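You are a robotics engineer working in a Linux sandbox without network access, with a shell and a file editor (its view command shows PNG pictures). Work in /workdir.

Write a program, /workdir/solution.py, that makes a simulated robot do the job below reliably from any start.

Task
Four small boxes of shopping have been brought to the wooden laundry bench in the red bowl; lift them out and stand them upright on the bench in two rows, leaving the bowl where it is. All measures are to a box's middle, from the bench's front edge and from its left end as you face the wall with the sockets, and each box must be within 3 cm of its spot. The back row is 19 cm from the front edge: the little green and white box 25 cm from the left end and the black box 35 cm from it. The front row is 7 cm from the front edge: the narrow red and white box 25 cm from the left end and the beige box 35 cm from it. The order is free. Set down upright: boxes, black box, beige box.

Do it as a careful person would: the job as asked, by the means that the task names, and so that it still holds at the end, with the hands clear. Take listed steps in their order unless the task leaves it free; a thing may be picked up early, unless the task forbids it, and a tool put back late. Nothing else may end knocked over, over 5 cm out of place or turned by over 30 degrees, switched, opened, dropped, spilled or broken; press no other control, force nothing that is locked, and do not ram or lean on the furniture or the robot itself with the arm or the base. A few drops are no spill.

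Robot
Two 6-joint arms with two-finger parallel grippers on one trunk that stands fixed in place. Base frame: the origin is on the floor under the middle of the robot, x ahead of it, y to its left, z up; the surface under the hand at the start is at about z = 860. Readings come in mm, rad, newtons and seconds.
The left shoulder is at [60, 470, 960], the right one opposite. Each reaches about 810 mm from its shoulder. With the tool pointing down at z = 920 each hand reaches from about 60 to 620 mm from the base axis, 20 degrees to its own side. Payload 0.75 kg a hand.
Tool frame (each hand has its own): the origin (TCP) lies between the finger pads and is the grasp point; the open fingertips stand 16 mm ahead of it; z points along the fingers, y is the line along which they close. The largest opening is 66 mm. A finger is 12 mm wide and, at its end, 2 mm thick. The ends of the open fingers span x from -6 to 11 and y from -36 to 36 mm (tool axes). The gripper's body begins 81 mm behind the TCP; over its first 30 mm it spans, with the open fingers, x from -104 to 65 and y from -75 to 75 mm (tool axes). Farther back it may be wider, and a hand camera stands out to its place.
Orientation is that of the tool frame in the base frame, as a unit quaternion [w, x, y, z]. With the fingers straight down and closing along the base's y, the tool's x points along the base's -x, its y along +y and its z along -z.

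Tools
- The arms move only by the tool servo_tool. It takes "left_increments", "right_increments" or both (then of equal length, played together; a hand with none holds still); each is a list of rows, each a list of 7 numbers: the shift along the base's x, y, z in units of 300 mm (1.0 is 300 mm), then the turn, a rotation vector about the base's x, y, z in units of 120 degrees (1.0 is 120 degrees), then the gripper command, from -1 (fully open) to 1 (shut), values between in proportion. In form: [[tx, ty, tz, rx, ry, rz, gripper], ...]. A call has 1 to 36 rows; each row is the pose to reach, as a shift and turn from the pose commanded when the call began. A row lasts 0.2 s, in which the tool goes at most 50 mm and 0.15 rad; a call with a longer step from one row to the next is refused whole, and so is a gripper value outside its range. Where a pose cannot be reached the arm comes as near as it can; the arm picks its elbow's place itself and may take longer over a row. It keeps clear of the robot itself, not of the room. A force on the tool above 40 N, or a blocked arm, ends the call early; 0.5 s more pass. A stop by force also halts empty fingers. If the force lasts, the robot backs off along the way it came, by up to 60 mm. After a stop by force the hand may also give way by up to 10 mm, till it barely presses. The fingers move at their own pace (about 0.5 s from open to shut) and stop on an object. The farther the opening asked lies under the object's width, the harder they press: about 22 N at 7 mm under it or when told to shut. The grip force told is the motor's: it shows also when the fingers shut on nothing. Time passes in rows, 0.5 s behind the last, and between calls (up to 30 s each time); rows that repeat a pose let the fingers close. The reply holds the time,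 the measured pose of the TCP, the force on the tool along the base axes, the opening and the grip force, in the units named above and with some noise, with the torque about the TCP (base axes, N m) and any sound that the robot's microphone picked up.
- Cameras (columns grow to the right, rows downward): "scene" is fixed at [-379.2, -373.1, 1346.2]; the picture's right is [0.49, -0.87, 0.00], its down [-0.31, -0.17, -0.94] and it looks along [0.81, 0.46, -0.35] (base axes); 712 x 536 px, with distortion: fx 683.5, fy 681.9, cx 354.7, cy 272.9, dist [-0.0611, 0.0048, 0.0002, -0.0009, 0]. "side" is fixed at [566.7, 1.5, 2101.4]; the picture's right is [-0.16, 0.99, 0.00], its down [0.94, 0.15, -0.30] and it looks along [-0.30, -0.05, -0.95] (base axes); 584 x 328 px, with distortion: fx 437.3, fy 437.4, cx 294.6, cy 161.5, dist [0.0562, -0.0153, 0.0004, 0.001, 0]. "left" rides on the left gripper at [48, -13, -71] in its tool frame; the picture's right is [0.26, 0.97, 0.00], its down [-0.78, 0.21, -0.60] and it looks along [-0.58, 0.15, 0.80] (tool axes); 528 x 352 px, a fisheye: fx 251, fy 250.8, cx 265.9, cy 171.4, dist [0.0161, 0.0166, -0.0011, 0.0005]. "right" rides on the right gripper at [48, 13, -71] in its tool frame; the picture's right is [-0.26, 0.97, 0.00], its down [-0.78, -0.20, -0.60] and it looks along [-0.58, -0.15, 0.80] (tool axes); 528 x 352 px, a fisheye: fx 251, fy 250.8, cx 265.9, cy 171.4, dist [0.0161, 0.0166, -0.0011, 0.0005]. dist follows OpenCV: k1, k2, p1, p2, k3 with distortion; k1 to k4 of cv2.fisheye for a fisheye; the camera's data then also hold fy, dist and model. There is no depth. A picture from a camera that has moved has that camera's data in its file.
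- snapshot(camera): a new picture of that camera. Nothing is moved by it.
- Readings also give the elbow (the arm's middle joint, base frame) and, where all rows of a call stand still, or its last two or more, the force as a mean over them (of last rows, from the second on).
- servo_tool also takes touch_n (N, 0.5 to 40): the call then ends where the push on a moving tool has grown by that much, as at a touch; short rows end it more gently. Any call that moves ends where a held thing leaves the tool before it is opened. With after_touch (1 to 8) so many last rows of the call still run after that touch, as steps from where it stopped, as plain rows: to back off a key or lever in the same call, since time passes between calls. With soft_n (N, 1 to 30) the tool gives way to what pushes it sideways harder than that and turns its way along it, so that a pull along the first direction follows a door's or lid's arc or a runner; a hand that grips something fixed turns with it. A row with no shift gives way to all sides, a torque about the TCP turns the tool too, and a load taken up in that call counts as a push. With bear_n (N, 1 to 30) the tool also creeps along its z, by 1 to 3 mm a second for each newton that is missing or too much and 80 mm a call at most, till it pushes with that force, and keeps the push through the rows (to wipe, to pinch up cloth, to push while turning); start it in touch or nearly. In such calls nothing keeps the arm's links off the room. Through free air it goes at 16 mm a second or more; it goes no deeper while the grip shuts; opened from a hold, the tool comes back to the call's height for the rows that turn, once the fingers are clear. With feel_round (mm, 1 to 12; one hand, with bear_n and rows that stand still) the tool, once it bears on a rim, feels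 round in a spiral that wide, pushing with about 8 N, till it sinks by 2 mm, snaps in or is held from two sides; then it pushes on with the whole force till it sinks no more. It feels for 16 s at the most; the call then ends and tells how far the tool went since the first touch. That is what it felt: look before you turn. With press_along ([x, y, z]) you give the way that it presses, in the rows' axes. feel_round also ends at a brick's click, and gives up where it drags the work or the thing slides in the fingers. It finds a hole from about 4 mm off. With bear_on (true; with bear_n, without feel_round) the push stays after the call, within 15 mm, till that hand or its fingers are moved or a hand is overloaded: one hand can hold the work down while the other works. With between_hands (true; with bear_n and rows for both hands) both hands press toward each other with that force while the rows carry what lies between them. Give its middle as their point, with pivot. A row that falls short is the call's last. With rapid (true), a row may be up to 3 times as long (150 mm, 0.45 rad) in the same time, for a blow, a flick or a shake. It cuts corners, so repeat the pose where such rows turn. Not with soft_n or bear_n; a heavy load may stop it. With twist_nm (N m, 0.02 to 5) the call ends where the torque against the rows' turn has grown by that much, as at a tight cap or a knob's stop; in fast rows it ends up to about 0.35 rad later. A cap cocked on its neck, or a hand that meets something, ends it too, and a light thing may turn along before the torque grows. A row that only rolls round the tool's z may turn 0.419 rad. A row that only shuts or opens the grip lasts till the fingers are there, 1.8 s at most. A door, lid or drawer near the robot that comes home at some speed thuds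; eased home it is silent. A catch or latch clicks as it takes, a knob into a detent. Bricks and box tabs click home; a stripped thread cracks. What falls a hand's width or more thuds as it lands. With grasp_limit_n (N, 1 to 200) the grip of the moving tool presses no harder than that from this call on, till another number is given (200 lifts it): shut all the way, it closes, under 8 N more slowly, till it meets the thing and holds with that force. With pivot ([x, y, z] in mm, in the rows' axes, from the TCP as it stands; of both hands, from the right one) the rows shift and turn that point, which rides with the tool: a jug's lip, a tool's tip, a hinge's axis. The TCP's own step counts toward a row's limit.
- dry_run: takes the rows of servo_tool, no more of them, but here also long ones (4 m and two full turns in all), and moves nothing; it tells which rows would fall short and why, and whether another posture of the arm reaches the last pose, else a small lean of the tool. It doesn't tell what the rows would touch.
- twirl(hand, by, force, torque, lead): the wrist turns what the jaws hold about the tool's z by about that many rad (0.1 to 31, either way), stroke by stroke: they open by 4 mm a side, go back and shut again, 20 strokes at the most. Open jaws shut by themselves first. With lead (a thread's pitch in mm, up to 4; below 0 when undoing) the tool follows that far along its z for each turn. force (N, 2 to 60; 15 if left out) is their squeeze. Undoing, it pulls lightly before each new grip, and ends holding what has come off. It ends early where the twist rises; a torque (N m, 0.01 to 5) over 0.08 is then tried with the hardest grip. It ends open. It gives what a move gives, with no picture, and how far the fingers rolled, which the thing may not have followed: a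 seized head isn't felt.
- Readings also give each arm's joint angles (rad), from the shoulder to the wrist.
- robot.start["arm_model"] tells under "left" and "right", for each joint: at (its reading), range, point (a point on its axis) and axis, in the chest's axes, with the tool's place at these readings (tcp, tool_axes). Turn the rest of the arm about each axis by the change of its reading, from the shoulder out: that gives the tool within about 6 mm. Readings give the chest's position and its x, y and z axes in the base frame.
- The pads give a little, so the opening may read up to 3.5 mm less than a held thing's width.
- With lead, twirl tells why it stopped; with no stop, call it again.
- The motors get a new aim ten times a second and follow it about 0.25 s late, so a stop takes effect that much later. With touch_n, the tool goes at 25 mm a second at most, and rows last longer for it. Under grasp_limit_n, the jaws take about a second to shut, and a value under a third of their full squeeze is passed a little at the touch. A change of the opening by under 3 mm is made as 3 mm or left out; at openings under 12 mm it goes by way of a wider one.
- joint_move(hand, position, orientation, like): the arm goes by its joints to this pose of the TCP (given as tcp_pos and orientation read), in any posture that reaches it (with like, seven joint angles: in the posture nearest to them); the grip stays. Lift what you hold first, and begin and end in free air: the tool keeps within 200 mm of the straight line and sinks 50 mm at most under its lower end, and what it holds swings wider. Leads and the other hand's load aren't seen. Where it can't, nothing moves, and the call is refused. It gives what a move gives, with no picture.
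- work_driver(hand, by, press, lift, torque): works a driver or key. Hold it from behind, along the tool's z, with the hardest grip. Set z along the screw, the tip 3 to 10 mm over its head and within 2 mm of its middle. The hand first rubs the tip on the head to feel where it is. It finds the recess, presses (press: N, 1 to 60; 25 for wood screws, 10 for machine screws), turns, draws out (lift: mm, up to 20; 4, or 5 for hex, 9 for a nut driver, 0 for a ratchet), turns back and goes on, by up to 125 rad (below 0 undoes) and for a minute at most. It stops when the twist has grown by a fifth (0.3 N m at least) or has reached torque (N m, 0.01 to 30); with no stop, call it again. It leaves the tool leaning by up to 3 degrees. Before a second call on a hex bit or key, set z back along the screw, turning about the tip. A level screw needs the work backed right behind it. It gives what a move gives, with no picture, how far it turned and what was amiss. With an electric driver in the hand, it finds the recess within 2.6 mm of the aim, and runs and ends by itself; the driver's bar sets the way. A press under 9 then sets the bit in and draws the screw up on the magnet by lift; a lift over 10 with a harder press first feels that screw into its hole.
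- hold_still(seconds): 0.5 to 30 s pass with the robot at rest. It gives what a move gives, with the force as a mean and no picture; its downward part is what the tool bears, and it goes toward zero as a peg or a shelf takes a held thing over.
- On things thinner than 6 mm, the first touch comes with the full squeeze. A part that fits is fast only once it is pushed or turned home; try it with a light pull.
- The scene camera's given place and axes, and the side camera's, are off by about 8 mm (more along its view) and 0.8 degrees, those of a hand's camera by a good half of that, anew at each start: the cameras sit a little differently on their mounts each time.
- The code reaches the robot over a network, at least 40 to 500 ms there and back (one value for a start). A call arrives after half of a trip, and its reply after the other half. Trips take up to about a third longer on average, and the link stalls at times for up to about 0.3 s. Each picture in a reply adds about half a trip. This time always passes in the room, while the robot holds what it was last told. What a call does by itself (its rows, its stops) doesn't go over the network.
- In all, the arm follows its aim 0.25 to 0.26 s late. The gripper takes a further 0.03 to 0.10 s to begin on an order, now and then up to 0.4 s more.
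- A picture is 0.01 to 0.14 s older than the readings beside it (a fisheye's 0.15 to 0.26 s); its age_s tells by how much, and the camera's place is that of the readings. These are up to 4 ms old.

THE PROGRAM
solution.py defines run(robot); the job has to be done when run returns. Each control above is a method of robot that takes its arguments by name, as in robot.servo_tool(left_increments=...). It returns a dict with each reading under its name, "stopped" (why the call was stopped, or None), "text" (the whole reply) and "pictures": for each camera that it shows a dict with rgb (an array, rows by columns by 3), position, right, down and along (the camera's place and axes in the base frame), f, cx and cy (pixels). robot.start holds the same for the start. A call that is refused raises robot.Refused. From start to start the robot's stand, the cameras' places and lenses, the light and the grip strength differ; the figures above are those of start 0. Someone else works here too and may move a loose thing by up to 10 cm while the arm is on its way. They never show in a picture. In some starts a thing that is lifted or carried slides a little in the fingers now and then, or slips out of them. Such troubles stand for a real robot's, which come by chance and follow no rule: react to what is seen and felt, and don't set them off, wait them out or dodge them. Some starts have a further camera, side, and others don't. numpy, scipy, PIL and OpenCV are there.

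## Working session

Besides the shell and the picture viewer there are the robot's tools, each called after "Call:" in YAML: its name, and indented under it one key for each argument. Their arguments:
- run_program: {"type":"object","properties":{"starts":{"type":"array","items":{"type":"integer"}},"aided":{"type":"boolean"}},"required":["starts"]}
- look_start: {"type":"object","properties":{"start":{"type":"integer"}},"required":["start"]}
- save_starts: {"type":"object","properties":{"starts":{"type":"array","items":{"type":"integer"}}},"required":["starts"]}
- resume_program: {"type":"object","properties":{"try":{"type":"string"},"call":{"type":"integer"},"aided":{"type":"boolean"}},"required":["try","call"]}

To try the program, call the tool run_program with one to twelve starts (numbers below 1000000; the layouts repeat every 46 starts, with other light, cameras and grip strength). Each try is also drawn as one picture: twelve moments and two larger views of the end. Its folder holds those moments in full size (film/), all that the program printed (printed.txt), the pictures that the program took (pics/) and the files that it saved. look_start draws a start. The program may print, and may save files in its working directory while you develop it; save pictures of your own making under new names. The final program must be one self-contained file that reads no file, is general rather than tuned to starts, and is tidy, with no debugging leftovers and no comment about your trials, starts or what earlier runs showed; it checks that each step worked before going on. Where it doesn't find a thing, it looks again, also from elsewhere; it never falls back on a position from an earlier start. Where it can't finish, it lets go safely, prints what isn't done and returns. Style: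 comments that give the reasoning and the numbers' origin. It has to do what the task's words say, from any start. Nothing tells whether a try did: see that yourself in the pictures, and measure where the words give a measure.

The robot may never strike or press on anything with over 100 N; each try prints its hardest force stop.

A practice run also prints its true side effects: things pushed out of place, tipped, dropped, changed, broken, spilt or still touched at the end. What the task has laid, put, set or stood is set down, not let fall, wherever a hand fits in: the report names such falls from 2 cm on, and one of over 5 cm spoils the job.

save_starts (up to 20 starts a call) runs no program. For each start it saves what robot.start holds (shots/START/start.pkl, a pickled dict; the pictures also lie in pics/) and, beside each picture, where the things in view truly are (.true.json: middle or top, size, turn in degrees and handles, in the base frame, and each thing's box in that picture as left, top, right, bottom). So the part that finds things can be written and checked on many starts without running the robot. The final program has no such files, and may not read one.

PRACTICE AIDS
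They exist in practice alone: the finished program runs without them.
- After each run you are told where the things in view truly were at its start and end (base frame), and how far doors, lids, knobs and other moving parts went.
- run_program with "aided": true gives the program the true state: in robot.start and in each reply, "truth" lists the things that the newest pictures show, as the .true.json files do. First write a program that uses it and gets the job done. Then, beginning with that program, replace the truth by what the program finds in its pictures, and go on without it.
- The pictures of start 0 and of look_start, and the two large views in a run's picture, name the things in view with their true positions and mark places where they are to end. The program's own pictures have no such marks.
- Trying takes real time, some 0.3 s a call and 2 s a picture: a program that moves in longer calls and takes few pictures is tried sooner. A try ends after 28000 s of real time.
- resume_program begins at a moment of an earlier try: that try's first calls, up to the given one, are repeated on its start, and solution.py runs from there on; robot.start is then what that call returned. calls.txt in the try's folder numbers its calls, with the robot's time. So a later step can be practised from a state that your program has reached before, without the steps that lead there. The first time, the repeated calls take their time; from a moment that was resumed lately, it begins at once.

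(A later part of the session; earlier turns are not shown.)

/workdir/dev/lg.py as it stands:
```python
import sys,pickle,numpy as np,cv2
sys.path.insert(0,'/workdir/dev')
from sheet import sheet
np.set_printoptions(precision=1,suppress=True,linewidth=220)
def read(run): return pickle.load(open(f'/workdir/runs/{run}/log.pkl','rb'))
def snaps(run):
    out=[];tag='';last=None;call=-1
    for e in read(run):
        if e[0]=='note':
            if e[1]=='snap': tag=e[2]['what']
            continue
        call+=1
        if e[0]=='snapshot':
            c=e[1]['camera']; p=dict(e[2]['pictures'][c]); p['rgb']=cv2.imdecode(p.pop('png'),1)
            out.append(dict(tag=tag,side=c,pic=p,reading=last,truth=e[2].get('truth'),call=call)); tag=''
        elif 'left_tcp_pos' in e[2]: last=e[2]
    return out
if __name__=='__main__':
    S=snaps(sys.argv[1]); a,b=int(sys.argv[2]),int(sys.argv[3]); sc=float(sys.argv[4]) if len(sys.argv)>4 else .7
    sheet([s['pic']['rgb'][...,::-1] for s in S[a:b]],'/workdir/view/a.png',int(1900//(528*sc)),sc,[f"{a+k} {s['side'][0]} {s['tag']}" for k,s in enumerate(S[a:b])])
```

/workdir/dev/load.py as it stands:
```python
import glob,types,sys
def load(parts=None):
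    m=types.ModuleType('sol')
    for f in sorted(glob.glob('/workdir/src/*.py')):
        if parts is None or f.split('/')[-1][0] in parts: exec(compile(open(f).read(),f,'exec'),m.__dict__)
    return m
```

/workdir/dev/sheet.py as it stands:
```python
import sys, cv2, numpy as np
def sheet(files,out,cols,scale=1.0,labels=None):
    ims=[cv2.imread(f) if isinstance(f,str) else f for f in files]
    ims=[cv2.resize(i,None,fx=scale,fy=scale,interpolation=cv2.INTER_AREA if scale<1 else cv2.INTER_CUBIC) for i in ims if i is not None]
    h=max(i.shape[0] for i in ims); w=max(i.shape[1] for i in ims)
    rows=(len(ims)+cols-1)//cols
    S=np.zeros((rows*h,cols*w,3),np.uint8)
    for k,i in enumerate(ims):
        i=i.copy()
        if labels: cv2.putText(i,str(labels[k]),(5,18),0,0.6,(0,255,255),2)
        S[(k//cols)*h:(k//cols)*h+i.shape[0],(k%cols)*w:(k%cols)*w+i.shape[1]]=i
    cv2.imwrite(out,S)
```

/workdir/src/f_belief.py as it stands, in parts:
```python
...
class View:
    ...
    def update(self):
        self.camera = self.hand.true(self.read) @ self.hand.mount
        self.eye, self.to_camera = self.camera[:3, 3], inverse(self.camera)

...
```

Call:
run_program:
  starts: [64,65,66,67,68,69]
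  aided: true

```text
start 64: the program ran to its end; ended at 1594 s after 319 calls; force stops 0; side effects: black dye box tipped; laces box tipped; laces box is still touched; laces box was dropped, not set down; black dye box was dropped, not set down; black dye box was let fall 18 cm into its place; picture: runs/030_start64/film.png
truly, at the start (base frame, mm): laces box middle [315.0, -160.0, 924.0], turned -90.0 degrees; laundry bench top [441.0, -570.0, 860.0], turned -90.0 degrees; floss box middle [405.0, -160.0, 899.0], turned -90.0 degrees; black dye box middle [405.0, -250.0, 914.0], turned -90.0 degrees; plasters box middle [315.0, -250.0, 914.0], turned -90.0 degrees; washing up bowl middle [360.0, -250.0, 935.0], turned 0.0 degrees; comb middle [520.0, -30.0, 862.0], turned -90.0 degrees; mouth guard middle [530.0, -220.0, 865.0], turned -90.0 degrees; folded glasses middle [570.0, 190.0, 881.0], turned -90.0 degrees; wristwatch middle [620.0, 20.0, 865.0], turned -90.0 degrees; toothbrush middle [620.0, -242.0, 869.0], turned -180.0 degrees; rechargeable battery middle [580.0, -400.0, 885.0], turned -90.0 degrees; laundry bench left top drawer middle [399.0, 25.0, 659.0], slid to 0.0 (shut 0.0, open 390.0); rechargeable battery middle [565.0, -440.0, 885.0], turned -90.0 degrees
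truly, at the end (base frame, mm): laces box middle [59.0, 96.0, 858.0], turned -122.0 degrees; laundry bench top [441.0, -570.0, 860.0], turned -90.0 degrees; floss box middle [388.0, 76.0, 895.0], turned -91.0 degrees; black dye box middle [439.0, -303.0, 899.0], turned 138.0 degrees; plasters box middle [270.0, -17.0, 910.0], turned -91.0 degrees; washing up bowl middle [360.0, -250.0, 935.0], turned 0.0 degrees; folded glasses middle [570.0, 190.0, 881.0], turned -90.0 degrees; rechargeable battery middle [565.0, -440.0, 885.0], turned -90.0 degrees; rechargeable battery middle [580.0, -400.0, 885.0], turned -90.0 degrees; rechargeable battery middle [580.0, -480.0, 885.0], turned -90.0 degrees; sponge middle [642.0, 271.0, 876.0]; mouth guard middle [530.0, -220.0, 865.0], turned -90.0 degrees; comb middle [520.0, -30.0, 862.0], turned -90.0 degrees; handkerchief middle [554.0, -615.0, 861.0], its own corners [[469.0, -526.0, 862.0], [465.0, -689.0, 862.0], [629.0, -699.0, 861.0], [634.0, -534.0, 862.0]], 100% lying open; bathroom door handle middle [240.0, 659.0, 1009.0], turned to -0.0 degrees (shut 0.0, open 40.0); wristwatch middle [620.0, 20.0, 865.0], turned -90.0 degrees
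truly, parts that move: laundry bench left top drawer slides from 0 (shut) to 390 (open) mm: 0 at the start, 0 to 0 on the way, 0 at the end; bathroom door handle turns from 0 (shut) to 40 (open) degrees: -0 at the start, -0 to -0 on the way, -0 at the end; door latch bolt slides from 0 (shut) to 9 (open) mm: -0 at the start, -0 to -0 on the way, -0 at the end; electric toothbrush head turns from 0 (shut) to 360 (open) degrees: -0 at the start, -0 to -0 on the way, -0 at the end; bathroom door turns from 0 (shut) to 100 (open) degrees: 92 at the start, 92 to 92 on the way, 92 at the end; ultraviolet steriliser start button slides from 0 (shut) to 3 (open) mm: -0 at the start, -0 to -0 on the way, -0 at the end; ultrasonic cleaner start button slides from 0 (shut) to 3 (open) mm: -0 at the start, -0 to -0 on the way, -0 at the end; ultrasonic cleaner lid turns from 0 (shut) to 100 (open) degrees: -0 at the start, -0 to -0 on the way, -0 at the end
move black Transfer right from [ 401. -251.  914.] up [0. 0. 1.] to [247.  42. 910.] up [0. 0. 1.] merit 14 t 48.3
Trying again: test drop at [ 355. -164. 1139.].
move red Transfer right from [ 311. -163.  924.] up [0. 0. 1.] to [267.  79. 920.] up [0. 0. 1.] merit 21 t 137.2
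Trying again: test drop at [ 271.   35. 1149.].
move green Transfer right from [ 403. -162.  899.] up [0. 0. 1.] to [391.  76. 895.] up [0. 0. 1.] merit 10 t 365.4
Trying again: a box slipped out of the right hand.
move green Transfer right from [ 392. -166.  899.] up [0. 0. 1.] to [391.  76. 895.] up [0. 0. 1.] merit 9 t 629.6
move beige Transfer right from [ 312. -252.  914.] up [0. 0. 1.] to [270. -22. 910.] up [0. 0. 1.] merit 19 t 871.2
Not done (what is left was not found, or has no safe grip). Not on its spot: the black box, the red box.

start 65: the program ran to its end; ended at 5112 s after 866 calls; force stops 0; side effects: plasters box tipped; black dye box tipped; black dye box was dropped, not set down; laces box was dropped, not set down; laces box was let fall 19 cm into its place; black dye box was let fall 15 cm into its place; picture: runs/030_start65/film.png
truly, at the start (base frame, mm): laces box middle [315.0, -60.0, 924.0], turned -90.0 degrees; laundry bench top [441.0, -470.0, 860.0], turned -90.0 degrees; floss box middle [405.0, -60.0, 899.0], turned -90.0 degrees; black dye box middle [405.0, -150.0, 914.0], turned -90.0 degrees; plasters box middle [315.0, -150.0, 914.0], turned -90.0 degrees; washing up bowl middle [360.0, -150.0, 935.0], turned 0.0 degrees; comb middle [520.0, 70.0, 862.0], turned -90.0 degrees; folded glasses middle [570.0, 290.0, 881.0], turned -90.0 degrees; rechargeable battery middle [580.0, -300.0, 885.0], turned -90.0 degrees; toothbrush middle [620.0, -142.0, 869.0], turned -180.0 degrees; rechargeable battery middle [565.0, -340.0, 885.0], turned -90.0 degrees; wristwatch middle [620.0, 120.0, 865.0], turned -90.0 degrees; rechargeable battery middle [580.0, -380.0, 885.0], turned -90.0 degrees;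 laundry bench left top drawer middle [399.0, 125.0, 659.0], slid to 0.0 (shut 0.0, open 390.0); ultraviolet steriliser start button middle [707.0, -140.0, 900.0], slid to -0.0 (shut 0.0, open 3.0); ultrasonic cleaner start button middle [712.0, 200.0, 915.0], slid to -0.0 (shut 0.0, open 3.0)
truly, at the end (base frame, mm): laces box middle [278.0, -63.0, 928.0], turned -92.0 degrees; laundry bench top [441.0, -470.0, 860.0], turned -90.0 degrees; floss box middle [247.0, 134.0, 895.0], turned -105.0 degrees; black dye box middle [358.0, -148.0, 907.0], turned -102.0 degrees; plasters box middle [271.0, -152.0, 879.0], turned -90.0 degrees; washing up bowl middle [360.0, -150.0, 935.0], turned 0.0 degrees; mouth guard middle [530.0, -120.0, 865.0], turned -90.0 degrees; rechargeable battery middle [580.0, -300.0, 885.0], turned -90.0 degrees; rechargeable battery middle [565.0, -340.0, 885.0], turned -90.0 degrees; toothbrush middle [620.0, -142.0, 869.0], turned -180.0 degrees; rechargeable battery middle [580.0, -380.0, 885.0], turned -90.0 degrees; folded glasses middle [570.0, 290.0, 881.0], turned -90.0 degrees; comb middle [520.0, 70.0, 862.0], turned -90.0 degrees; ultraviolet steriliser start button middle [707.0, -140.0, 900.0], slid to -0.0 (shut 0.0, open 3.0); sponge middle [642.0, 371.0, 876.0]; handkerchief middle [554.0, -515.0, 861.0], its own corners [[469.0, -426.0, 862.0], [465.0, -589.0, 862.0], [629.0, -599.0, 861.0], [634.0, -434.0, 862.0]], 100% lying open
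truly, parts that move: laundry bench left top drawer slides from 0 (shut) to 390 (open) mm: 0 at the start, 0 to 0 on the way, 0 at the end; ultraviolet steriliser start button slides from 0 (shut) to 3 (open) mm: -0 at the start, -0 to -0 on the way, -0 at the end; ultrasonic cleaner start button slides from 0 (shut) to 3 (open) mm: -0 at the start, -0 to -0 on the way, -0 at the end; electric toothbrush head turns from 0 (shut) to 360 (open) degrees: -0 at the start, -0 to -0 on the way, -0 at the end; bathroom door handle turns from 0 (shut) to 40 (open) degrees: -0 at the start, -0 to -0 on the way, -0 at the end; bathroom door turns from 0 (shut) to 100 (open) degrees: 92 at the start, 92 to 92 on the way, 92 at the end; battery charger contact lid turns from 0 (shut) to 160 (open) degrees: -0 at the start, -0 to -0 on the way, -0 at the end; ultraviolet steriliser lid turns from 0 (shut) to 100 (open) degrees: -0 at the start, -0 to -0 on the way, -0 at the end
 beige box is not where it was.
move black Tipping right from [ 364. -143.  903.] up [-0.96  0.05  0.29] to [ 354. -202.  916.] up [-0.  -1.   0.3] merit 2 t 2291.1
Trying again: the beige box is not where it was.
move black Tipping right from [ 364. -143.  903.] up [-0.96  0.05  0.29] to [ 354. -202.  916.] up [-0.  -1.   0.3] merit 2 t 2514.8
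Trying again: the beige box is not where it was.
move black Tipping right from [ 364. -143.  903.] up [-0.96  0.05  0.29] to [ 354. -202.  916.] up [-0.  -1.   0.3] merit 2 t 2738.4
Trying again: the beige box is not where it was.
move black Tipping right from [ 364. -144.  903.] up [-0.96  0.05  0.29] to [ 354. -202.  916.] up [-0.  -1.   0.3] merit 2 t 2962.2
Trying again: the beige box is not where it was.
move black Tipping right from [ 364. -144.  903.] up [-0.96  0.05  0.29] to [ 354. -202.  916.] up [-0.  -1.   0.3] merit 2 t 3186.1
Trying again: the beige box is not where it was.
move black Tipping right from [ 364. -144.  903.] up [-0.96  0.05  0.29] to [ 354. -202.  916.] up [-0.  -1.   0.3] merit 2 t 3410.3
Trying again: the beige box is not where it was.
move black Tipping right from [ 364. -144.  903.] up [-0.96  0.05  0.29] to [ 354. -202.  916.] up [-0.  -1.   0.3] merit 2 t 3634.1
Trying again: the beige box is not where it was.
move black Tipping right from [ 364. -144.  903.] up [-0.96  0.05  0.29] to [ 354. -203.  916.] up [-0.  -1.   0.3] merit 2 t 3857.6
Trying again: the beige box is not where it was.
move black Tipping right from [ 364. -144.  903.] up [-0.96  0.05  0.29] to [ 354. -203.  916.] up [-0.  -1.   0.3] merit 2 t 4081.4
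Trying again: the beige box is not where it was.
move black Tipping right from [ 364. -144.  903.] up [-0.96  0.05  0.29] to [ 354. -203.  916.] up [-0.  -1.   0.3] merit 2 t 4305.0
Trying again: the beige box is not where it was.
move black Tipping right from [ 364. -144.  903.] up [-0.96  0.05  0.29] to [ 354. -203.  916.] up [-0.  -1.   0.3] merit 2 t 4528.7
Trying again: the beige box is not where it was.
move black Tipping right from [ 365. -144.  903.] up [-0.96  0.05  0.29] to [ 354. -203.  916.] up [-0.  -1.   0.3] merit 2 t 4752.6
Trying again: the beige box is not where it was.
move black Tipping right from [ 365. -144.  903.] up [-0.96  0.05  0.29] to [ 354. -203.  916.] up [-0.  -1.   0.3] merit 2 t 4976.5
Trying again: the beige box is not where it was.
Not done (too many tries). Not on its spot: the black box, the red box, the green box, the beige box.

start 66: the program ran to its end; ended at 883 s after 224 calls; force stops 0; side effects: laces box was dropped, not set down; laces box was let fall 12 cm into its place; picture: runs/030_start66/film.png
truly, at the start (base frame, mm): laces box middle [315.0, -110.0, 924.0], turned -90.0 degrees; laundry bench top [441.0, -520.0, 860.0], turned -90.0 degrees; floss box middle [405.0, -110.0, 899.0], turned -90.0 degrees; black dye box middle [405.0, -200.0, 914.0], turned -90.0 degrees; plasters box middle [315.0, -200.0, 914.0], turned -90.0 degrees; washing up bowl middle [360.0, -200.0, 935.0], turned 0.0 degrees; comb middle [520.0, 20.0, 862.0], turned -90.0 degrees; toothbrush middle [620.0, -193.0, 869.0], turned 180.0 degrees; folded glasses middle [570.0, 240.0, 881.0], turned -90.0 degrees; rechargeable battery middle [580.0, -350.0, 885.0], turned -90.0 degrees; rechargeable battery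 middle [565.0, -390.0, 885.0], turned -90.0 degrees; wristwatch middle [620.0, 70.0, 865.0], turned -90.0 degrees; rechargeable battery middle [580.0, -430.0, 885.0], turned -90.0 degrees; laundry bench left top drawer middle [399.0, 75.0, 659.0], slid to 0.0 (shut 0.0, open 390.0)
truly, at the end (base frame, mm): laces box middle [276.0, -117.0, 928.0], turned -93.0 degrees; laundry bench top [441.0, -520.0, 860.0], turned -90.0 degrees; floss box middle [393.0, 127.0, 895.0], turned -91.0 degrees; black dye box middle [393.0, 29.0, 910.0], turned -90.0 degrees; plasters box middle [267.0, 28.0, 910.0], turned -90.0 degrees; washing up bowl middle [360.0, -200.0, 935.0], turned 0.0 degrees; folded glasses middle [570.0, 240.0, 881.0], turned -90.0 degrees; rechargeable battery middle [565.0, -390.0, 885.0], turned -90.0 degrees; rechargeable battery middle [580.0, -430.0, 885.0], turned -90.0 degrees; rechargeable battery middle [580.0, -350.0, 885.0], turned -90.0 degrees; sponge middle [643.0, 321.0, 876.0]; handkerchief middle [554.0, -565.0, 861.0], its own corners [[469.0, -476.0, 862.0], [465.0, -639.0, 862.0], [629.0, -649.0, 861.0], [634.0, -484.0, 862.0]], 100% lying open; comb middle [520.0, 20.0, 862.0], turned -90.0 degrees; mouth guard middle [529.0, -170.0, 865.0], turned -90.0 degrees; electric toothbrush head middle [675.0, -625.0, 1065.0], turned to -0.0 degrees (shut 0.0, open 360.0); wristwatch middle [620.0, 70.0, 865.0], turned -90.0 degrees
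truly, parts that move: laundry bench left top drawer slides from 0 (shut) to 390 (open) mm: 0 at the start, 0 to 0 on the way, 0 at the end; bathroom door handle turns from 0 (shut) to 40 (open) degrees: -0 at the start, -0 to -0 on the way, -0 at the end; bathroom door turns from 0 (shut) to 100 (open) degrees: 92 at the start, 92 to 92 on the way, 92 at the end; ultraviolet steriliser start button slides from 0 (shut) to 3 (open) mm: -0 at the start, -0 to -0 on the way, -0 at the end; door latch bolt slides from 0 (shut) to 9 (open) mm: -0 at the start, -0 to -0 on the way, -0 at the end; ultrasonic cleaner start button slides from 0 (shut) to 3 (open) mm: -0 at the start, -0 to -0 on the way, -0 at the end; ultraviolet steriliser lid turns from 0 (shut) to 100 (open) degrees: -0 at the start, -0 to -0 on the way, -0 at the end; electric toothbrush head turns from 0 (shut) to 360 (open) degrees: -0 at the start, -0 to -0 on the way, -0 at the end
move black Transfer right from [ 408. -196.  914.] up [0. 0. 1.] to [249.  59. 910.] up [0. 0. 1.] merit 14 t 41.7
move black Transfer left from [247.  60. 910.] up [-0. -0.  1.] to [394.  31. 910.] up [0. 0. 1.] merit 22 t 25.1
move red Transfer right from [ 319. -110.  924.] up [0. 0. 1.] to [296.  46. 920.] up [0. 0. 1.] merit 21 t 129.1
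Trying again: test drop at [ 317. -112. 1116.].
move green Transfer right from [ 408. -110.  899.] up [0. 0. 1.] to [265. 119. 895.] up [0. 0. 1.] merit 14 t 246.6
move green Transfer left from [262. 122. 895.] up [-0.  0.  1.] to [395. 129. 895.] up [0. 0. 1.] merit 20 t 205.8
move beige Transfer right from [ 319. -199.  914.] up [0. 0. 1.] to [275.  29. 910.] up [0. 0. 1.] merit 12 t 361.4
Not done (what is left was not found, or has no safe grip). Not on its spot: the red box.

start 67: the program ran to its end; ended at 952 s after 259 calls; force stops 0; side effects: laces box was dropped, not set down; laces box was let fall 18 cm into its place; picture: runs/030_start67/film.png
truly, at the start (base frame, mm): laces box middle [315.0, -160.0, 924.0], turned -90.0 degrees; laundry bench top [441.0, -570.0, 860.0], turned -90.0 degrees; floss box middle [405.0, -160.0, 899.0], turned -90.0 degrees; black dye box middle [405.0, -250.0, 914.0], turned -90.0 degrees; plasters box middle [315.0, -250.0, 914.0], turned -90.0 degrees; washing up bowl middle [360.0, -250.0, 935.0], turned 0.0 degrees; rechargeable battery middle [580.0, -400.0, 885.0], turned -90.0 degrees; comb middle [520.0, -30.0, 862.0], turned -90.0 degrees; toothbrush middle [620.0, -243.0, 869.0], turned 180.0 degrees; rechargeable battery middle [565.0, -440.0, 885.0], turned -90.0 degrees; folded glasses middle [570.0, 190.0, 881.0], turned -90.0 degrees; rechargeable battery middle [580.0, -480.0, 885.0], turned -90.0 degrees; wristwatch middle [620.0, 20.0, 865.0], turned -90.0 degrees
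truly, at the end (base frame, mm): laces box middle [275.0, -164.0, 928.0], turned -83.0 degrees; laundry bench top [441.0, -570.0, 860.0], turned -90.0 degrees; floss box middle [393.0, 77.0, 895.0], turned -90.0 degrees; black dye box middle [388.0, -24.0, 910.0], turned -90.0 degrees; plasters box middle [272.0, -22.0, 910.0], turned -90.0 degrees; washing up bowl middle [360.0, -250.0, 935.0], turned 0.0 degrees; folded glasses middle [570.0, 190.0, 881.0], turned -90.0 degrees; rechargeable battery middle [565.0, -440.0, 885.0], turned -90.0 degrees; rechargeable battery middle [580.0, -400.0, 885.0], turned -90.0 degrees; rechargeable battery middle [580.0, -480.0, 885.0], turned -90.0 degrees; sponge middle [643.0, 271.0, 876.0]; mouth guard middle [529.0, -220.0, 865.0], turned -90.0 degrees; comb middle [520.0, -30.0, 862.0], turned -90.0 degrees; handkerchief middle [554.0, -615.0, 861.0], its own corners [[469.0, -526.0, 862.0], [465.0, -689.0, 862.0], [629.0, -699.0, 861.0], [634.0, -534.0, 862.0]], 100% lying open; bathroom door handle middle [240.0, 659.0, 1009.0], turned to -0.0 degrees (shut 0.0, open 40.0); wristwatch middle [620.0, 20.0, 865.0], turned -90.0 degrees
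truly, parts that move: bathroom door handle turns from 0 (shut) to 40 (open) degrees: -0 at the start, -0 to -0 on the way, -0 at the end; door latch bolt slides from 0 (shut) to 9 (open) mm: -0 at the start, -0 to -0 on the way, -0 at the end; laundry bench left top drawer slides from 0 (shut) to 390 (open) mm: 0 at the start, 0 to 0 on the way, 0 at the end; bathroom door turns from 0 (shut) to 100 (open) degrees: 92 at the start, 92 to 92 on the way, 92 at the end; ultraviolet steriliser start button slides from 0 (shut) to 3 (open) mm: -0 at the start, -0 to -0 on the way, -0 at the end; ultrasonic cleaner start button slides from 0 (shut) to 3 (open) mm: -0 at the start, -0 to -0 on the way, -0 at the end; laundry bench middle top drawer slides from 0 (shut) to 390 (open) mm: 0 at the start, 0 to 0 on the way, 0 at the end; electric toothbrush head turns from 0 (shut) to 360 (open) degrees: -0 at the start, -0 to -0 on the way, -0 at the end
move black Transfer right from [ 408. -249.  914.] up [0. 0. 1.] to [391. -24. 910.] up [0. 0. 1.] merit 9 t 42.3
move red Transfer right from [ 317. -162.  924.] up [0. 0. 1.] to [274.  76. 920.] up [0. 0. 1.] merit 9 t 89.7
Trying again: test drop at [ 314. -151. 1150.].
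move green Transfer right from [ 406. -161.  899.] up [0. 0. 1.] to [292.  68. 895.] up [0. 0. 1.] merit 14 t 136.2
move green Transfer left from [290.  70. 895.] up [-0.  0.  1.] to [392.  78. 895.] up [0. 0. 1.] merit 20 t 25.7
move beige Transfer right from [ 315. -253.  914.] up [0. 0. 1.] to [272. -22. 910.] up [0. 0. 1.] merit 19 t 248.5
Trying again: test drop at [ 312. -252. 1096.].
move beige Transfer right from [ 317. -316.  899.] up [0. 1. 0.] to [276.   8. 895.] up [0. 1. 0.] merit 16 t 359.7
move beige Transfer left from [273.   8. 895.] up [0. 1. 0.] to [271. -22. 910.] up [0. 0. 1.] merit 14 t 460.2
Not done (what is left was not found, or has no safe grip). Not on its spot: the red box.

start 68: the program ran to its end; ended at 947 s after 246 calls; force stops 0; side effects: laces box was dropped, not set down; laces box was let fall 8 cm into its place; picture: runs/030_start68/film.png
truly, at the start (base frame, mm): laces box middle [315.0, -60.0, 924.0], turned -90.0 degrees; laundry bench top [441.0, -470.0, 860.0], turned -90.0 degrees; floss box middle [405.0, -60.0, 899.0], turned -90.0 degrees; black dye box middle [405.0, -150.0, 914.0], turned -90.0 degrees; plasters box middle [315.0, -150.0, 914.0], turned -90.0 degrees; washing up bowl middle [360.0, -150.0, 935.0], turned 0.0 degrees; comb middle [520.0, 70.0, 862.0], turned -90.0 degrees; folded glasses middle [570.0, 290.0, 881.0], turned -90.0 degrees; wristwatch middle [620.0, 120.0, 865.0], turned -90.0 degrees; laundry bench left top drawer middle [399.0, 125.0, 659.0], slid to 0.0 (shut 0.0, open 390.0); toothbrush middle [620.0, -143.0, 869.0], turned 180.0 degrees; ultrasonic cleaner start button middle [712.0, 200.0, 915.0], slid to -0.0 (shut 0.0, open 3.0); sponge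 middle [643.0, 371.0, 876.0]; rechargeable battery middle [565.0, -340.0, 885.0], turned -90.0 degrees
truly, at the end (base frame, mm): laces box middle [273.0, -70.0, 928.0], turned -92.0 degrees; laundry bench top [441.0, -470.0, 860.0], turned -90.0 degrees; floss box middle [393.0, 180.0, 895.0], turned -90.0 degrees; black dye box middle [392.0, 79.0, 910.0], turned -90.0 degrees; plasters box middle [272.0, 82.0, 910.0], turned -90.0 degrees; folded glasses middle [570.0, 290.0, 881.0], turned -90.0 degrees; washing up bowl middle [360.0, -150.0, 935.0], turned 0.0 degrees; rechargeable battery middle [565.0, -340.0, 885.0], turned -90.0 degrees; rechargeable battery middle [580.0, -380.0, 885.0], turned -90.0 degrees; handkerchief middle [554.0, -515.0, 861.0], its own corners [[469.0, -426.0, 862.0], [465.0, -589.0, 862.0], [629.0, -599.0, 861.0], [634.0, -434.0, 862.0]], 100% lying open; sponge middle [643.0, 371.0, 876.0]; comb middle [520.0, 70.0, 862.0], turned -90.0 degrees; electric toothbrush head middle [675.0, -575.0, 1065.0], turned to -0.0 degrees (shut 0.0, open 360.0); bathroom door handle middle [240.0, 759.0, 1009.0], turned to -0.0 degrees (shut 0.0, open 40.0); wristwatch middle [620.0, 120.0, 865.0], turned -90.0 degrees; ultrasonic cleaner start button middle [712.0, 200.0, 915.0], slid to -0.0 (shut 0.0, open 3.0)
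truly, parts that move: laundry bench left top drawer slides from 0 (shut) to 390 (open) mm: 0 at the start, 0 to 0 on the way, 0 at the end; ultrasonic cleaner start button slides from 0 (shut) to 3 (open) mm: -0 at the start, -0 to -0 on the way, -0 at the end; bathroom door handle turns from 0 (shut) to 40 (open) degrees: -0 at the start, -0 to -0 on the way, -0 at the end; bathroom door turns from 0 (shut) to 100 (open) degrees: 92 at the start, 92 to 92 on the way, 92 at the end; ultraviolet steriliser start button slides from 0 (shut) to 3 (open) mm: -0 at the start, -0 to -0 on the way, -0 at the end; battery charger contact lid turns from 0 (shut) to 160 (open) degrees: -0 at the start, -0 to -0 on the way, -0 at the end; electric toothbrush head turns from 0 (shut) to 360 (open) degrees: -0 at the start, -0 to -0 on the way, -0 at the end; ultraviolet steriliser lid turns from 0 (shut) to 100 (open) degrees: -0 at the start, -0 to -0 on the way, -0 at the end
move black Transfer right from [ 405. -150.  914.] up [0. 0. 1.] to [250. 124. 910.] up [0. 0. 1.] merit 12 t 48.7
move black Transfer left from [251. 124. 910.] up [ 0. -0.  1.] to [390.  79. 910.] up [0. 0. 1.] merit 22 t 28.2
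move red Transfer right from [317. -63. 924.] up [0. 0. 1.] to [263. 110. 920.] up [0. 0. 1.] merit 20 t 127.2
Trying again: test drop at [ 314.  -58. 1079.].
move green Transfer right from [405. -63. 899.] up [0. 0. 1.] to [247. 124. 895.] up [0. 0. 1.] merit 13 t 240.8
move green Transfer left from [244. 125. 895.] up [ 0. -0.  1.] to [393. 178. 895.] up [0. 0. 1.] merit 20 t 204.5
move beige Transfer right from [ 314. -153.  914.] up [0. 0. 1.] to [248. 124. 910.] up [0. 0. 1.] merit 21 t 356.6
move beige Transfer left from [246. 123. 910.] up [-0. -0.  1.] to [272.  78. 910.] up [0. 0. 1.] merit 22 t 431.5
Not done (what is left was not found, or has no safe grip). Not on its spot: the red box.

start 69: the program ran to its end; ended at 2352 s after 509 calls; force stops 0; side effects: laces box was dropped, not set down; laces box was let fall 10 cm into its place; picture: runs/030_start69/film.png
truly, at the start (base frame, mm): laces box middle [315.0, -110.0, 924.0], turned -90.0 degrees; laundry bench top [441.0, -520.0, 860.0], turned -90.0 degrees; floss box middle [405.0, -110.0, 899.0], turned -90.0 degrees; black dye box middle [405.0, -200.0, 914.0], turned -90.0 degrees; plasters box middle [315.0, -200.0, 914.0], turned -90.0 degrees; washing up bowl middle [360.0, -200.0, 935.0], turned 0.0 degrees; mouth guard middle [530.0, -170.0, 865.0], turned -90.0 degrees; comb middle [520.0, 20.0, 862.0], turned -90.0 degrees; toothbrush middle [620.0, -192.0, 869.0], turned -180.0 degrees; folded glasses middle [570.0, 240.0, 881.0], turned -90.0 degrees; rechargeable battery middle [580.0, -350.0, 885.0], turned -90.0 degrees; wristwatch middle [620.0, 70.0, 865.0], turned -90.0 degrees; rechargeable battery middle [565.0, -390.0, 885.0], turned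 -90.0 degrees; laundry bench left top drawer middle [399.0, 75.0, 659.0], slid to 0.0 (shut 0.0, open 390.0); rechargeable battery middle [580.0, -430.0, 885.0], turned -90.0 degrees; ultraviolet steriliser start button middle [707.0, -190.0, 900.0], slid to -0.0 (shut 0.0, open 3.0)
truly, at the end (base frame, mm): laces box middle [277.0, -116.0, 928.0], turned -92.0 degrees; laundry bench top [441.0, -520.0, 860.0], turned -90.0 degrees; floss box middle [392.0, 132.0, 895.0], turned -90.0 degrees; black dye box middle [392.0, 27.0, 910.0], turned -90.0 degrees; plasters box middle [272.0, 29.0, 910.0], turned -90.0 degrees; washing up bowl middle [360.0, -200.0, 935.0], turned 0.0 degrees; folded glasses middle [570.0, 240.0, 881.0], turned -90.0 degrees; rechargeable battery middle [565.0, -390.0, 885.0], turned -90.0 degrees; rechargeable battery middle [580.0, -430.0, 885.0], turned -90.0 degrees; rechargeable battery middle [580.0, -350.0, 885.0], turned -90.0 degrees; sponge middle [642.0, 321.0, 876.0]; handkerchief middle [554.0, -565.0, 861.0], its own corners [[469.0, -476.0, 862.0], [465.0, -639.0, 862.0], [629.0, -649.0, 861.0], [634.0, -484.0, 862.0]], 100% lying open; comb middle [520.0, 20.0, 862.0], turned -90.0 degrees; mouth guard middle [530.0, -170.0, 865.0], turned -90.0 degrees; electric toothbrush head middle [676.0, -625.0, 1065.0], turned to -0.0 degrees (shut 0.0, open 360.0); bathroom door handle middle [240.0, 709.0, 1009.0], turned to -0.0 degrees (shut 0.0, open 40.0)
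truly, parts that move: laundry bench left top drawer slides from 0 (shut) to 390 (open) mm: 0 at the start, 0 to 0 on the way, 0 at the end; ultraviolet steriliser start button slides from 0 (shut) to 3 (open) mm: -0 at the start, -0 to -0 on the way, -0 at the end; bathroom door handle turns from 0 (shut) to 40 (open) degrees: -0 at the start, -0 to -0 on the way, -0 at the end; door latch bolt slides from 0 (shut) to 9 (open) mm: -0 at the start, -0 to -0 on the way, -0 at the end; bathroom door turns from 0 (shut) to 100 (open) degrees: 92 at the start, 92 to 92 on the way, 92 at the end; electric toothbrush head turns from 0 (shut) to 360 (open) degrees: -0 at the start, -0 to -0 on the way, -0 at the end; ultrasonic cleaner start button slides from 0 (shut) to 3 (open) mm: -0 at the start, -0 to -0 on the way, -0 at the end
move black Transfer right from [ 409. -197.  914.] up [0. 0. 1.] to [246.  56. 910.] up [0. 0. 1.] merit 14 t 41.8
move black Transfer left from [243.  57. 910.] up [ 0. -0.  1.] to [392.  29. 910.] up [0. 0. 1.] merit 22 t 25.5
move red Transfer right from [ 320. -109.  924.] up [0. 0. 1.] to [248.  60. 920.] up [0. 0. 1.] merit 21 t 129.3
Trying again: test drop at [ 320. -115. 1073.].
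move green Transfer right from [ 409. -106.  899.] up [0. 0. 1.] to [246. 121. 895.] up [0. 0. 1.] merit 14 t 399.3
Trying again: test drop at [ 394.  -94. 1104.].
move green Transfer right from [ 387. -193.  889.] up [0. 1. 0.] to [277. 123. 885.] up [0. 1. 0.] merit 9 t 658.2
move green Transfer left from [274. 123. 885.] up [0. 1. 0.] to [392. 134. 895.] up [0. 0. 1.] merit 14 t 960.7
move beige Transfer right from [ 320. -197.  914.] up [0. 0. 1.] to [273.  33. 910.] up [0. 0. 1.] merit 12 t 1220.2
move black Transfer left from [394.  30. 910.] up [0. 0. 1.] to [275. 274. 910.] up [0. 0. 1.] merit 22 t 1464.1
Trying again: the red box is not where it was.
move beige Transfer left from [270.  34. 910.] up [-0. -0.  1.] to [246. 243. 910.] up [0. 0. 1.] merit 9 t 1514.3
move beige Transfer left from [245. 244. 910.] up [ 0. -0.  1.] to [273.  33. 910.] up [0. 0. 1.] merit 22 t 1754.7
Not done (what is left was not found, or has no safe grip). Not on its spot: the red box.
```

```bash
cd /workdir; export OMP_NUM_THREADS=1; for s in 66 67 68; do echo "== $s"; python3 dev/show.py 030_start$s txr | cut -c1-170 | awk '!/NOT FOUND/ || !seen[$0]++' | head -24; done
```

```text
== 66
[18] t=42 black right room 16 [ 408. -196.  938.] y90 l5 -> [249.  59. 934.] y90 l5
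[42] t=117 black left room 22 [247.  60. 923.] y-90 l15 -> [394.  31. 923.] y-90 l15
[67] t=166 red right room 22 [ 319. -110.  940.] y90 l10 -> [296.  46. 936.] y60 l10
   !! call 82 ['heard: thud']
   ** [82] ('test drop at [ 317. -112. 1116.]',)
      recover red true [276.0, -117.0, 928.0] tilt 33 high [128.] err [ 1.  6. -3.] up [ 0.1 -0.5  0.9] votes [0.0, -0.14, 0.27]
[89] t=247 green right room 22 [ 408. -110.  916.] y90 l25 -> [265. 119. 912.] y90 l25
[113] t=320 green left room 22 [262. 122. 904.] y-90 l15 -> [395. 129. 904.] y-90 l15
[138] t=399 beige right room 15 [ 319. -199.  938.] y-90 l-0 -> [275.  29. 934.] y-90 l-0
      recover red true [276.0, -117.0, 928.0] tilt 33 high [128.] NOT FOUND
   ** [224] ('what is left was not found, or has no safe grip',)
end t=883 calls 224 pictures 77
== 67
[18] t=42 black right room 15 [ 408. -249.  938.] y-90 l-0 -> [391. -24. 934.] y-90 l-0
[42] t=90 red right room 14 [ 317. -162.  953.] y91 l30 -> [274.  76. 949.] y0 l30
   !! call 58 ['heard: thud']
   ** [58] ('test drop at [ 314. -151. 1150.]',)
      recover red true [276.0, -164.0, 928.0] tilt 31 high [129.] err [-6. -1. -4.] up [ 0.4 -0.  -0.9] votes [0.0, 0.58, 0.0]
[65] t=136 green right room 22 [ 406. -161.  916.] y90 l25 -> [292.  68. 912.] y90 l25
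[89] t=208 green left room 22 [290.  70. 904.] y-91 l15 -> [392.  78. 904.] y-90 l15
[114] t=285 beige right room 22 [ 315. -253.  938.] y-90 l5 -> [272. -22. 934.] y-90 l5
   !! call 128 ['heard: thud']
   ** [128] ('test drop at [ 312. -252. 1096.]',)
      recover beige true [316.0, -314.0, 899.0] tilt 90 high [70.] err [ 1. -2. -0.] up [0. 1. 0.] votes [0.75, 0.0, 0.0]
[135] t=360 beige right room 22 [ 322. -291.  905.] y78 l-0 -> [301.   8. 901.] y-0 l-0
      recover beige true [274.0, 10.0, 895.0] tilt 90 high [70.] err [-1. -2. -0.] up [0. 1. 0.] votes [0.0, 0.78, 0.0]
[167] t=460 beige left room 22 [253.   8. 901.] y-0 l40 -> [271. -17. 930.] y90 l-50
      recover beige true [272.0, -22.0, 910.0] tilt 0 high [100.] err [-1. -2. -0.] up [0. 0. 1.] votes [0.57, 0.0, 0.0]
      recover red true [275.0, -164.0, 928.0] tilt 31 high [129.] NOT FOUND
   ** [259] ('what is left was not found, or has no safe grip',)
end t=952 calls 259 pictures 91
== 68
[18] t=49 black right room 13 [ 405. -150.  927.] y90 l20 -> [250. 124. 923.] y90 l20
[42] t=114 black left room 22 [251. 124. 923.] y-90 l15 -> [390.  79. 923.] y-90 l15
[67] t=165 red right room 21 [317. -63. 953.] y90 l25 -> [263. 110. 949.] y60 l25
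   ** [82] ('test drop at [ 314.  -58. 1079.]',)
      recover red true [273.0, -70.0, 928.0] tilt 31 high [128.] err [-2. -1. -3.] up [ 0.  -0.5  0.9] votes [0.0, 0.54, -0.13]
[89] t=241 green right room 16 [405. -63. 908.] y90 l25 -> [247. 124. 904.] y75 l25
[113] t=316 green left room 22 [244. 125. 904.] y-106 l15 -> [393. 178. 904.] y-90 l15
[138] t=396 beige right room 22 [ 314. -153.  927.] y89 l25 -> [248. 124. 923.] y74 l25
[163] t=479 beige left room 22 [246. 123. 923.] y-106 l15 -> [272.  78. 923.] y-91 l15
      recover red true [273.0, -70.0, 928.0] tilt 31 high [128.] NOT FOUND
   ** [246] ('what is left was not found, or has no safe grip',)
end t=946 calls 246 pictures 84
```

```bash
cd /workdir; export OMP_NUM_THREADS=1; python3 - <<'E'
import sys; sys.path.insert(0,'dev')
from lg import *
from sheet import sheet
ims=[];tags=[]
for run in ('030_start66','030_start68'):
    snap=-1; P=[]; got=0
    for e in read(run):
        if e[0]=='snapshot': snap+=1; P.append(list(e[2]['pictures'].values())[0])
        if e[0]=='note' and e[1]=='recover' and e[2]['box']=='red':
            got+=1
            print(run,snap,e[2]['frame'] is not None)
            if got in (1,2,3) and (run.endswith('66') or got==1):
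                for k in (-3,-2,-1): ims.append(cv2.imdecode(P[k]['png'],1)[...,::-1]); tags.append(f'{run[-2:]} {snap+1+k}')
sheet(ims,'/workdir/view/a.png',3,1.0,tags)
E
```

```text
030_start66 28 True
030_start66 52 False
030_start66 55 False
030_start66 58 False
030_start66 61 False
030_start66 64 False
030_start66 67 False
030_start66 70 False
030_start66 73 False
030_start66 76 False
030_start68 28 True
030_start68 59 False
030_start68 62 False
030_start68 65 False
030_start68 68 False
030_start68 71 False
030_start68 74 False
030_start68 77 False
030_start68 80 False
030_start68 83 False
```

View /workdir/view/a.png

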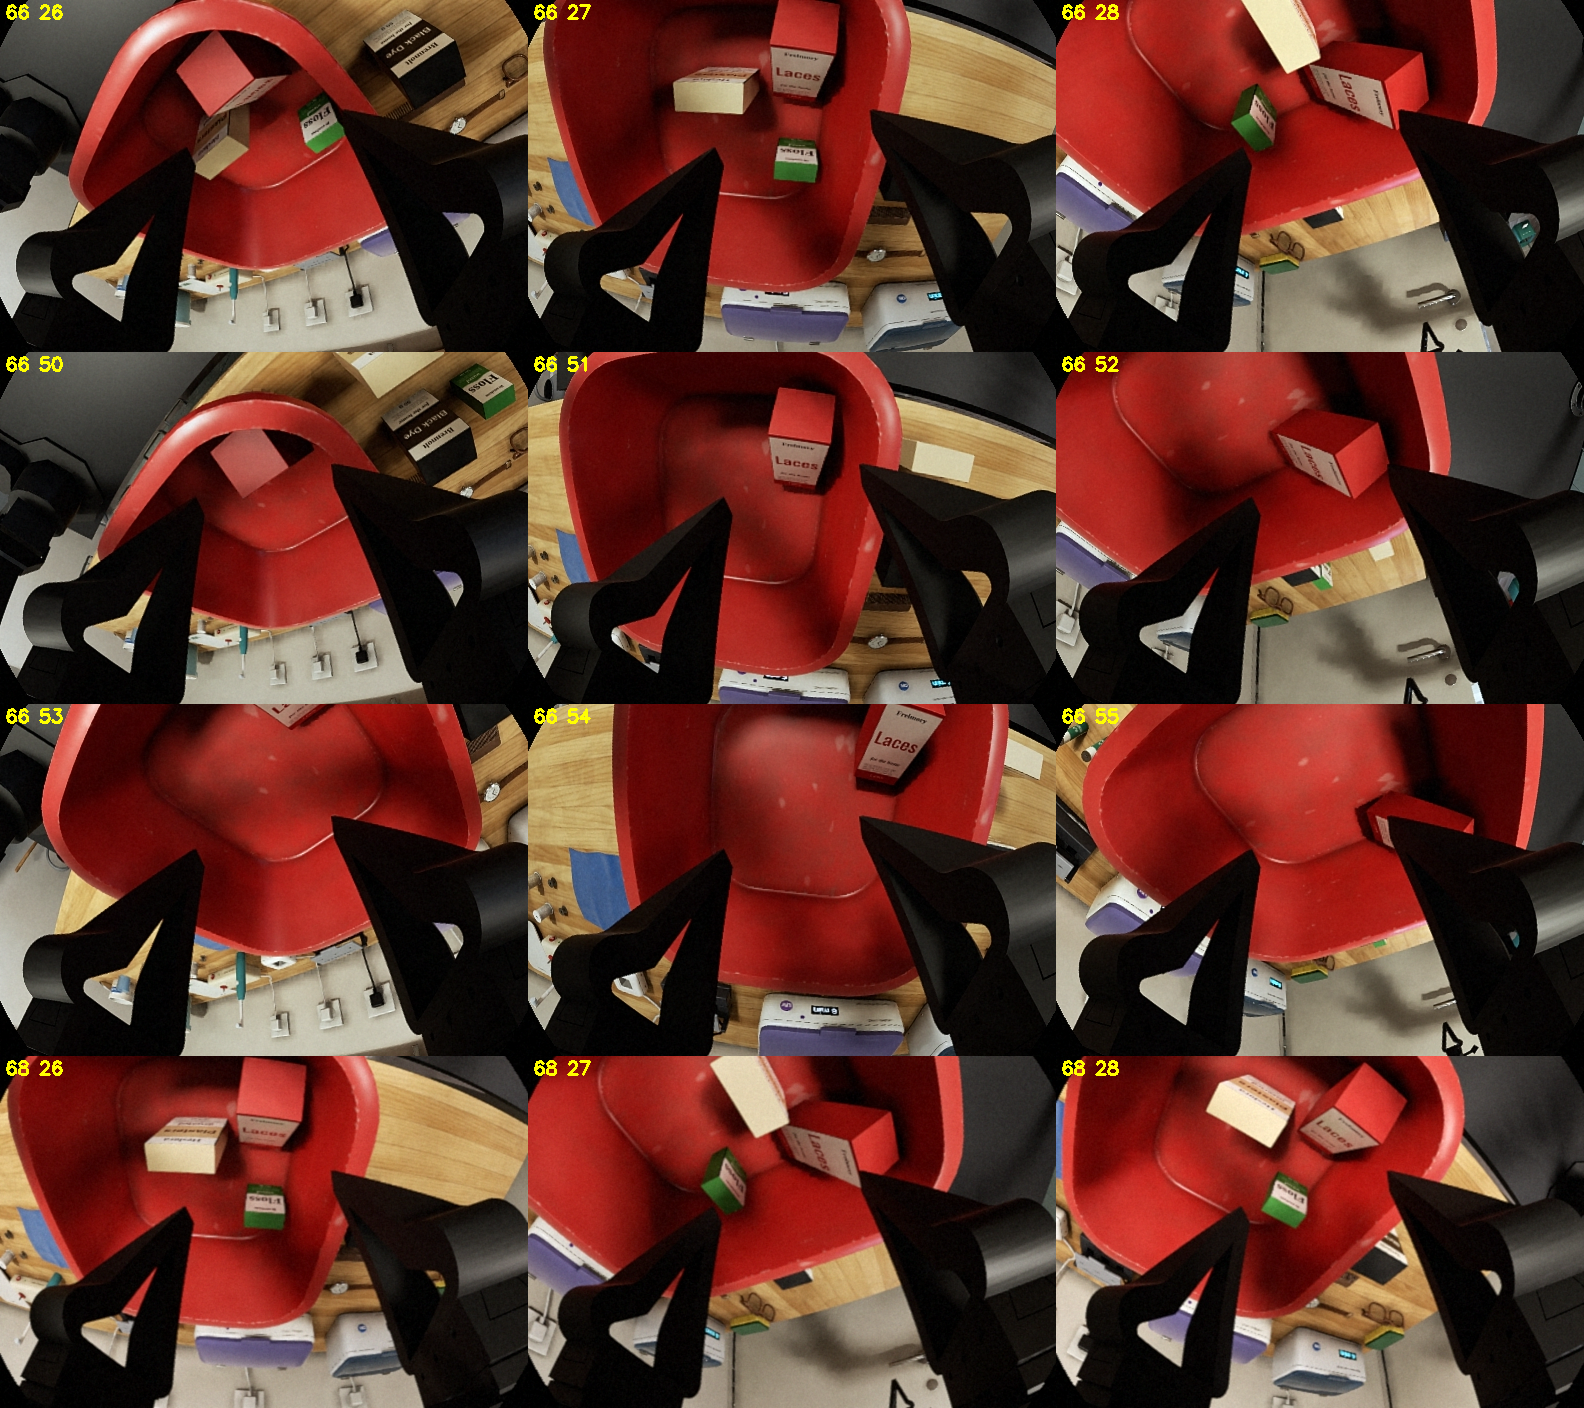

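```bash
cd /workdir; export OMP_NUM_THREADS=1; cat dev/flatplan.py | head -40; python3 - <<'E'
import sys; sys.path.insert(0,'dev')
from lg import *
for run in ('030_start66','030_start64','030_start65'):
    t={}
    for e in read(run):
        if e[0]!='note': t.update({x['name']:x for x in e[2].get('truth') or []})
    for n in ('laces box','black dye box','plasters box'): print(run,{k:v for k,v in t[n].items() if k not in('box','boxes')})
E
python3 dev/show.py 030_start64 txr | cut -c1-150 | awk '!seen[$0]++' | head -24
```

```text
"""Planning-only run-through after black or beige has fallen flat: flatplan.py A B"""
import sys,pickle,time
sys.path.insert(0,'/workdir/dev')
from load import *
import numpy as np
S=load('abcde')
np.set_printoptions(precision=0,suppress=True,linewidth=200)
st=pickle.load(open('shots/0/start.pkl','rb'))
L=[S.Linkage(h,st) for h in('left','right')]
names=['black','red','green','beige']
for trial in range(int(sys.argv[1]),int(sys.argv[2])):
    rng=np.random.default_rng(trial); inb=trial%3==0
    d=rng.choice([0,50,100]); k=rng.choice([0,3])
    w=S.World(); w.bench.frame=S.pose((201,330+d,860)); w.bowl.frame=S.pose((360,-250+d,860)); B={b.name:b for b in w.boxes}
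    for n,(x,y) in dict(red=(315,-160),green=(405,-160),black=(405,-250),beige=(315,-250)).items():
        b=B[n]; b.frame=S.pose((x,y+d,864+b.size[2]/2)) if names.index(n)>=k else w.spots(b)[0]
    b=B[names[k]]; home=b.frame[:3,3].copy()
    while True:
        att=S.LYING[rng.choice([0,2])]
        xy=home[:2]+rng.normal(0,35,2) if inb else (rng.uniform(240,450),rng.uniform(-100,130)+d)
        b.frame=w.settled(b,S.pose((*xy,0),S.yawed(rng.uniform(-4,4))@att)); off=w.bowl.offset(b.frame[None,:3,3])[0]
        if w.box_room(b,b.frame[None])[0]>0 and (off<45 if inb else off>80): break
    o=f"{trial} d{d} {b.name} {b.frame[:2,3]} top {np.degrees(np.arctan2(b.frame[1,2],b.frame[0,2])):.0f} {'bowl' if inb else 'bench'} gap {w.box_room(b,b.frame[None])[0]:.0f}:"
    t=time.time()
    for j in range(14):
        waiting=[x for x in w.boxes if not(x.upright() and S.apart(x.frame,w.spots(x)[0])<1)]
        if not waiting or (b not in waiting and not any(w.ground(x.frame[None,:3,3])[0]==860 for x in waiting) and 'beige' in [x.name for x in waiting]): o+=' DONE'; break
        m=S.next_move(w,L,waiting)
        if not m: o+=' NONE'; break
        x,tr=m; o+=f" {'T' if isinstance(tr,S.Tipping) else ''}{x.name[:2]}{tr.linkage.side[0]}{tr.room(w,x):.0f}{'^' if tr.place[2,2]>.9 else 'v' if tr.place[2,2]<-.9 else '_'}"; x.frame=tr.place
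        if len(sys.argv)>3: print(o,x.frame[:3,3],'%.0fs'%(time.time()-t),flush=True)
    print(o,'%.0fs'%(time.time()-t),flush=True)
030_start66 {'name': 'laces box', 'centre': [276.0, -117.0, 928.0], 'size': [50.0, 50.0, 120.0], 'yaw': -93.0, 'tilt': 33, 'foot_top_z': [864.0, 992.0]}
030_start66 {'name': 'black dye box', 'centre': [393.0, 29.0, 910.0], 'size': [70.0, 50.0, 100.0], 'yaw': -90.0, 'tilt': 0, 'foot_top_z': [860.0, 960.0]}
030_start66 {'name': 'plasters box', 'centre': [267.0, 28.0, 910.0], 'size': [70.0, 30.0, 100.0], 'yaw': -90.0, 'tilt': 0, 'foot_top_z': [860.0, 960.0]}
030_start64 {'name': 'laces box', 'centre': [59.0, 96.0, 858.0], 'size': [50.0, 50.0, 120.0], 'yaw': -122.0, 'tilt': 90, 'foot_top_z': [833.0, 883.0]}
030_start64 {'name': 'black dye box', 'centre': [439.0, -303.0, 899.0], 'size': [70.0, 50.0, 100.0], 'yaw': 138.0, 'tilt': 90, 'foot_top_z': [864.0, 934.0]}
030_start64 {'name': 'plasters box', 'centre': [270.0, -17.0, 910.0], 'size': [70.0, 30.0, 100.0], 'yaw': -91.0, 'tilt': 0, 'foot_top_z': [860.0, 960.0]}
030_start65 {'name': 'laces box', 'centre': [278.0, -63.0, 928.0], 'size': [50.0, 50.0, 120.0], 'yaw': -92.0, 'tilt': 34, 'foot_top_z': [864.0, 991.0]}
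030_start65 {'name': 'black dye box', 'centre': [358.0, -148.0, 907.0], 'size': [70.0, 50.0, 100.0], 'yaw': -102.0, 'tilt': 70, 'foot_top_z': [864.0, 950.0]}
030_start65 {'name': 'plasters box', 'centre': [271.0, -152.0, 879.0], 'size': [70.0, 30.0, 100.0], 'yaw': -90.0, 'tilt': 90, 'foot_top_z': [864.0, 894.0]}
[18] t=48 black right room 16 [ 401. -251.  938.] y89 l5 -> [247.  42. 934.] y89 l5
   ** [33] ('test drop at [ 355. -164. 1139.]',)
      recover black true [439.0, -303.0, 899.0] tilt 90 high [70.] NOT FOUND
      recover black true [439.0, -303.0, 899.0] tilt 90 high [70.] err [-6. -3.  0.] up [ 0. -1. -0.] votes [1.73, 0.0, 1.48]
[46] t=137 red right room 22 [ 311. -163.  953.] y89 l20 -> [267.  79. 949.] y89 l20
   !! call 61 ['heard: thud']
   ** [61] ('test drop at [ 271.   35. 1149.]',)
      recover red true [59.0, 96.0, 858.0] tilt 90 high [50.] NOT FOUND
[98] t=377 green right room 16 [ 403. -162.  908.] y89 l25 -> [391.  76. 904.] y89 l25
   !! call 112 stopped in row 9 (right hand): the held thing left the tool; the commanded pose is now the 
   ** [112] ('a box slipped out of the right hand',)
      recover green true [394.0, -164.0, 899.0] tilt 0 high [70.] err [-2. -2. -0.] up [0. 0. 1.] votes [0.9, 0.0, 0.0]
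[146] t=641 green right room 12 [ 392. -166.  908.] y90 l25 -> [391.  76. 904.] y89 l25
[198] t=883 beige right room 22 [ 312. -252.  938.] y-91 l5 -> [270. -22. 934.] y-91 l5
      recover black true [439.0, -303.0, 899.0] tilt 90 high [70.] err [-4. -4. -0.] up [ 0. -1. -0.] votes [1.59, 0.0, 0.0]
      recover black true [439.0, -303.0, 899.0] tilt 90 high [70.] err [-4. -4. -0.] up [ 0. -1. -0.] votes [1.58, 0.0, 0.0]
   ** [319] ('what is left was not found, or has no safe grip',)
end t=1594 calls 319 pictures 126
```

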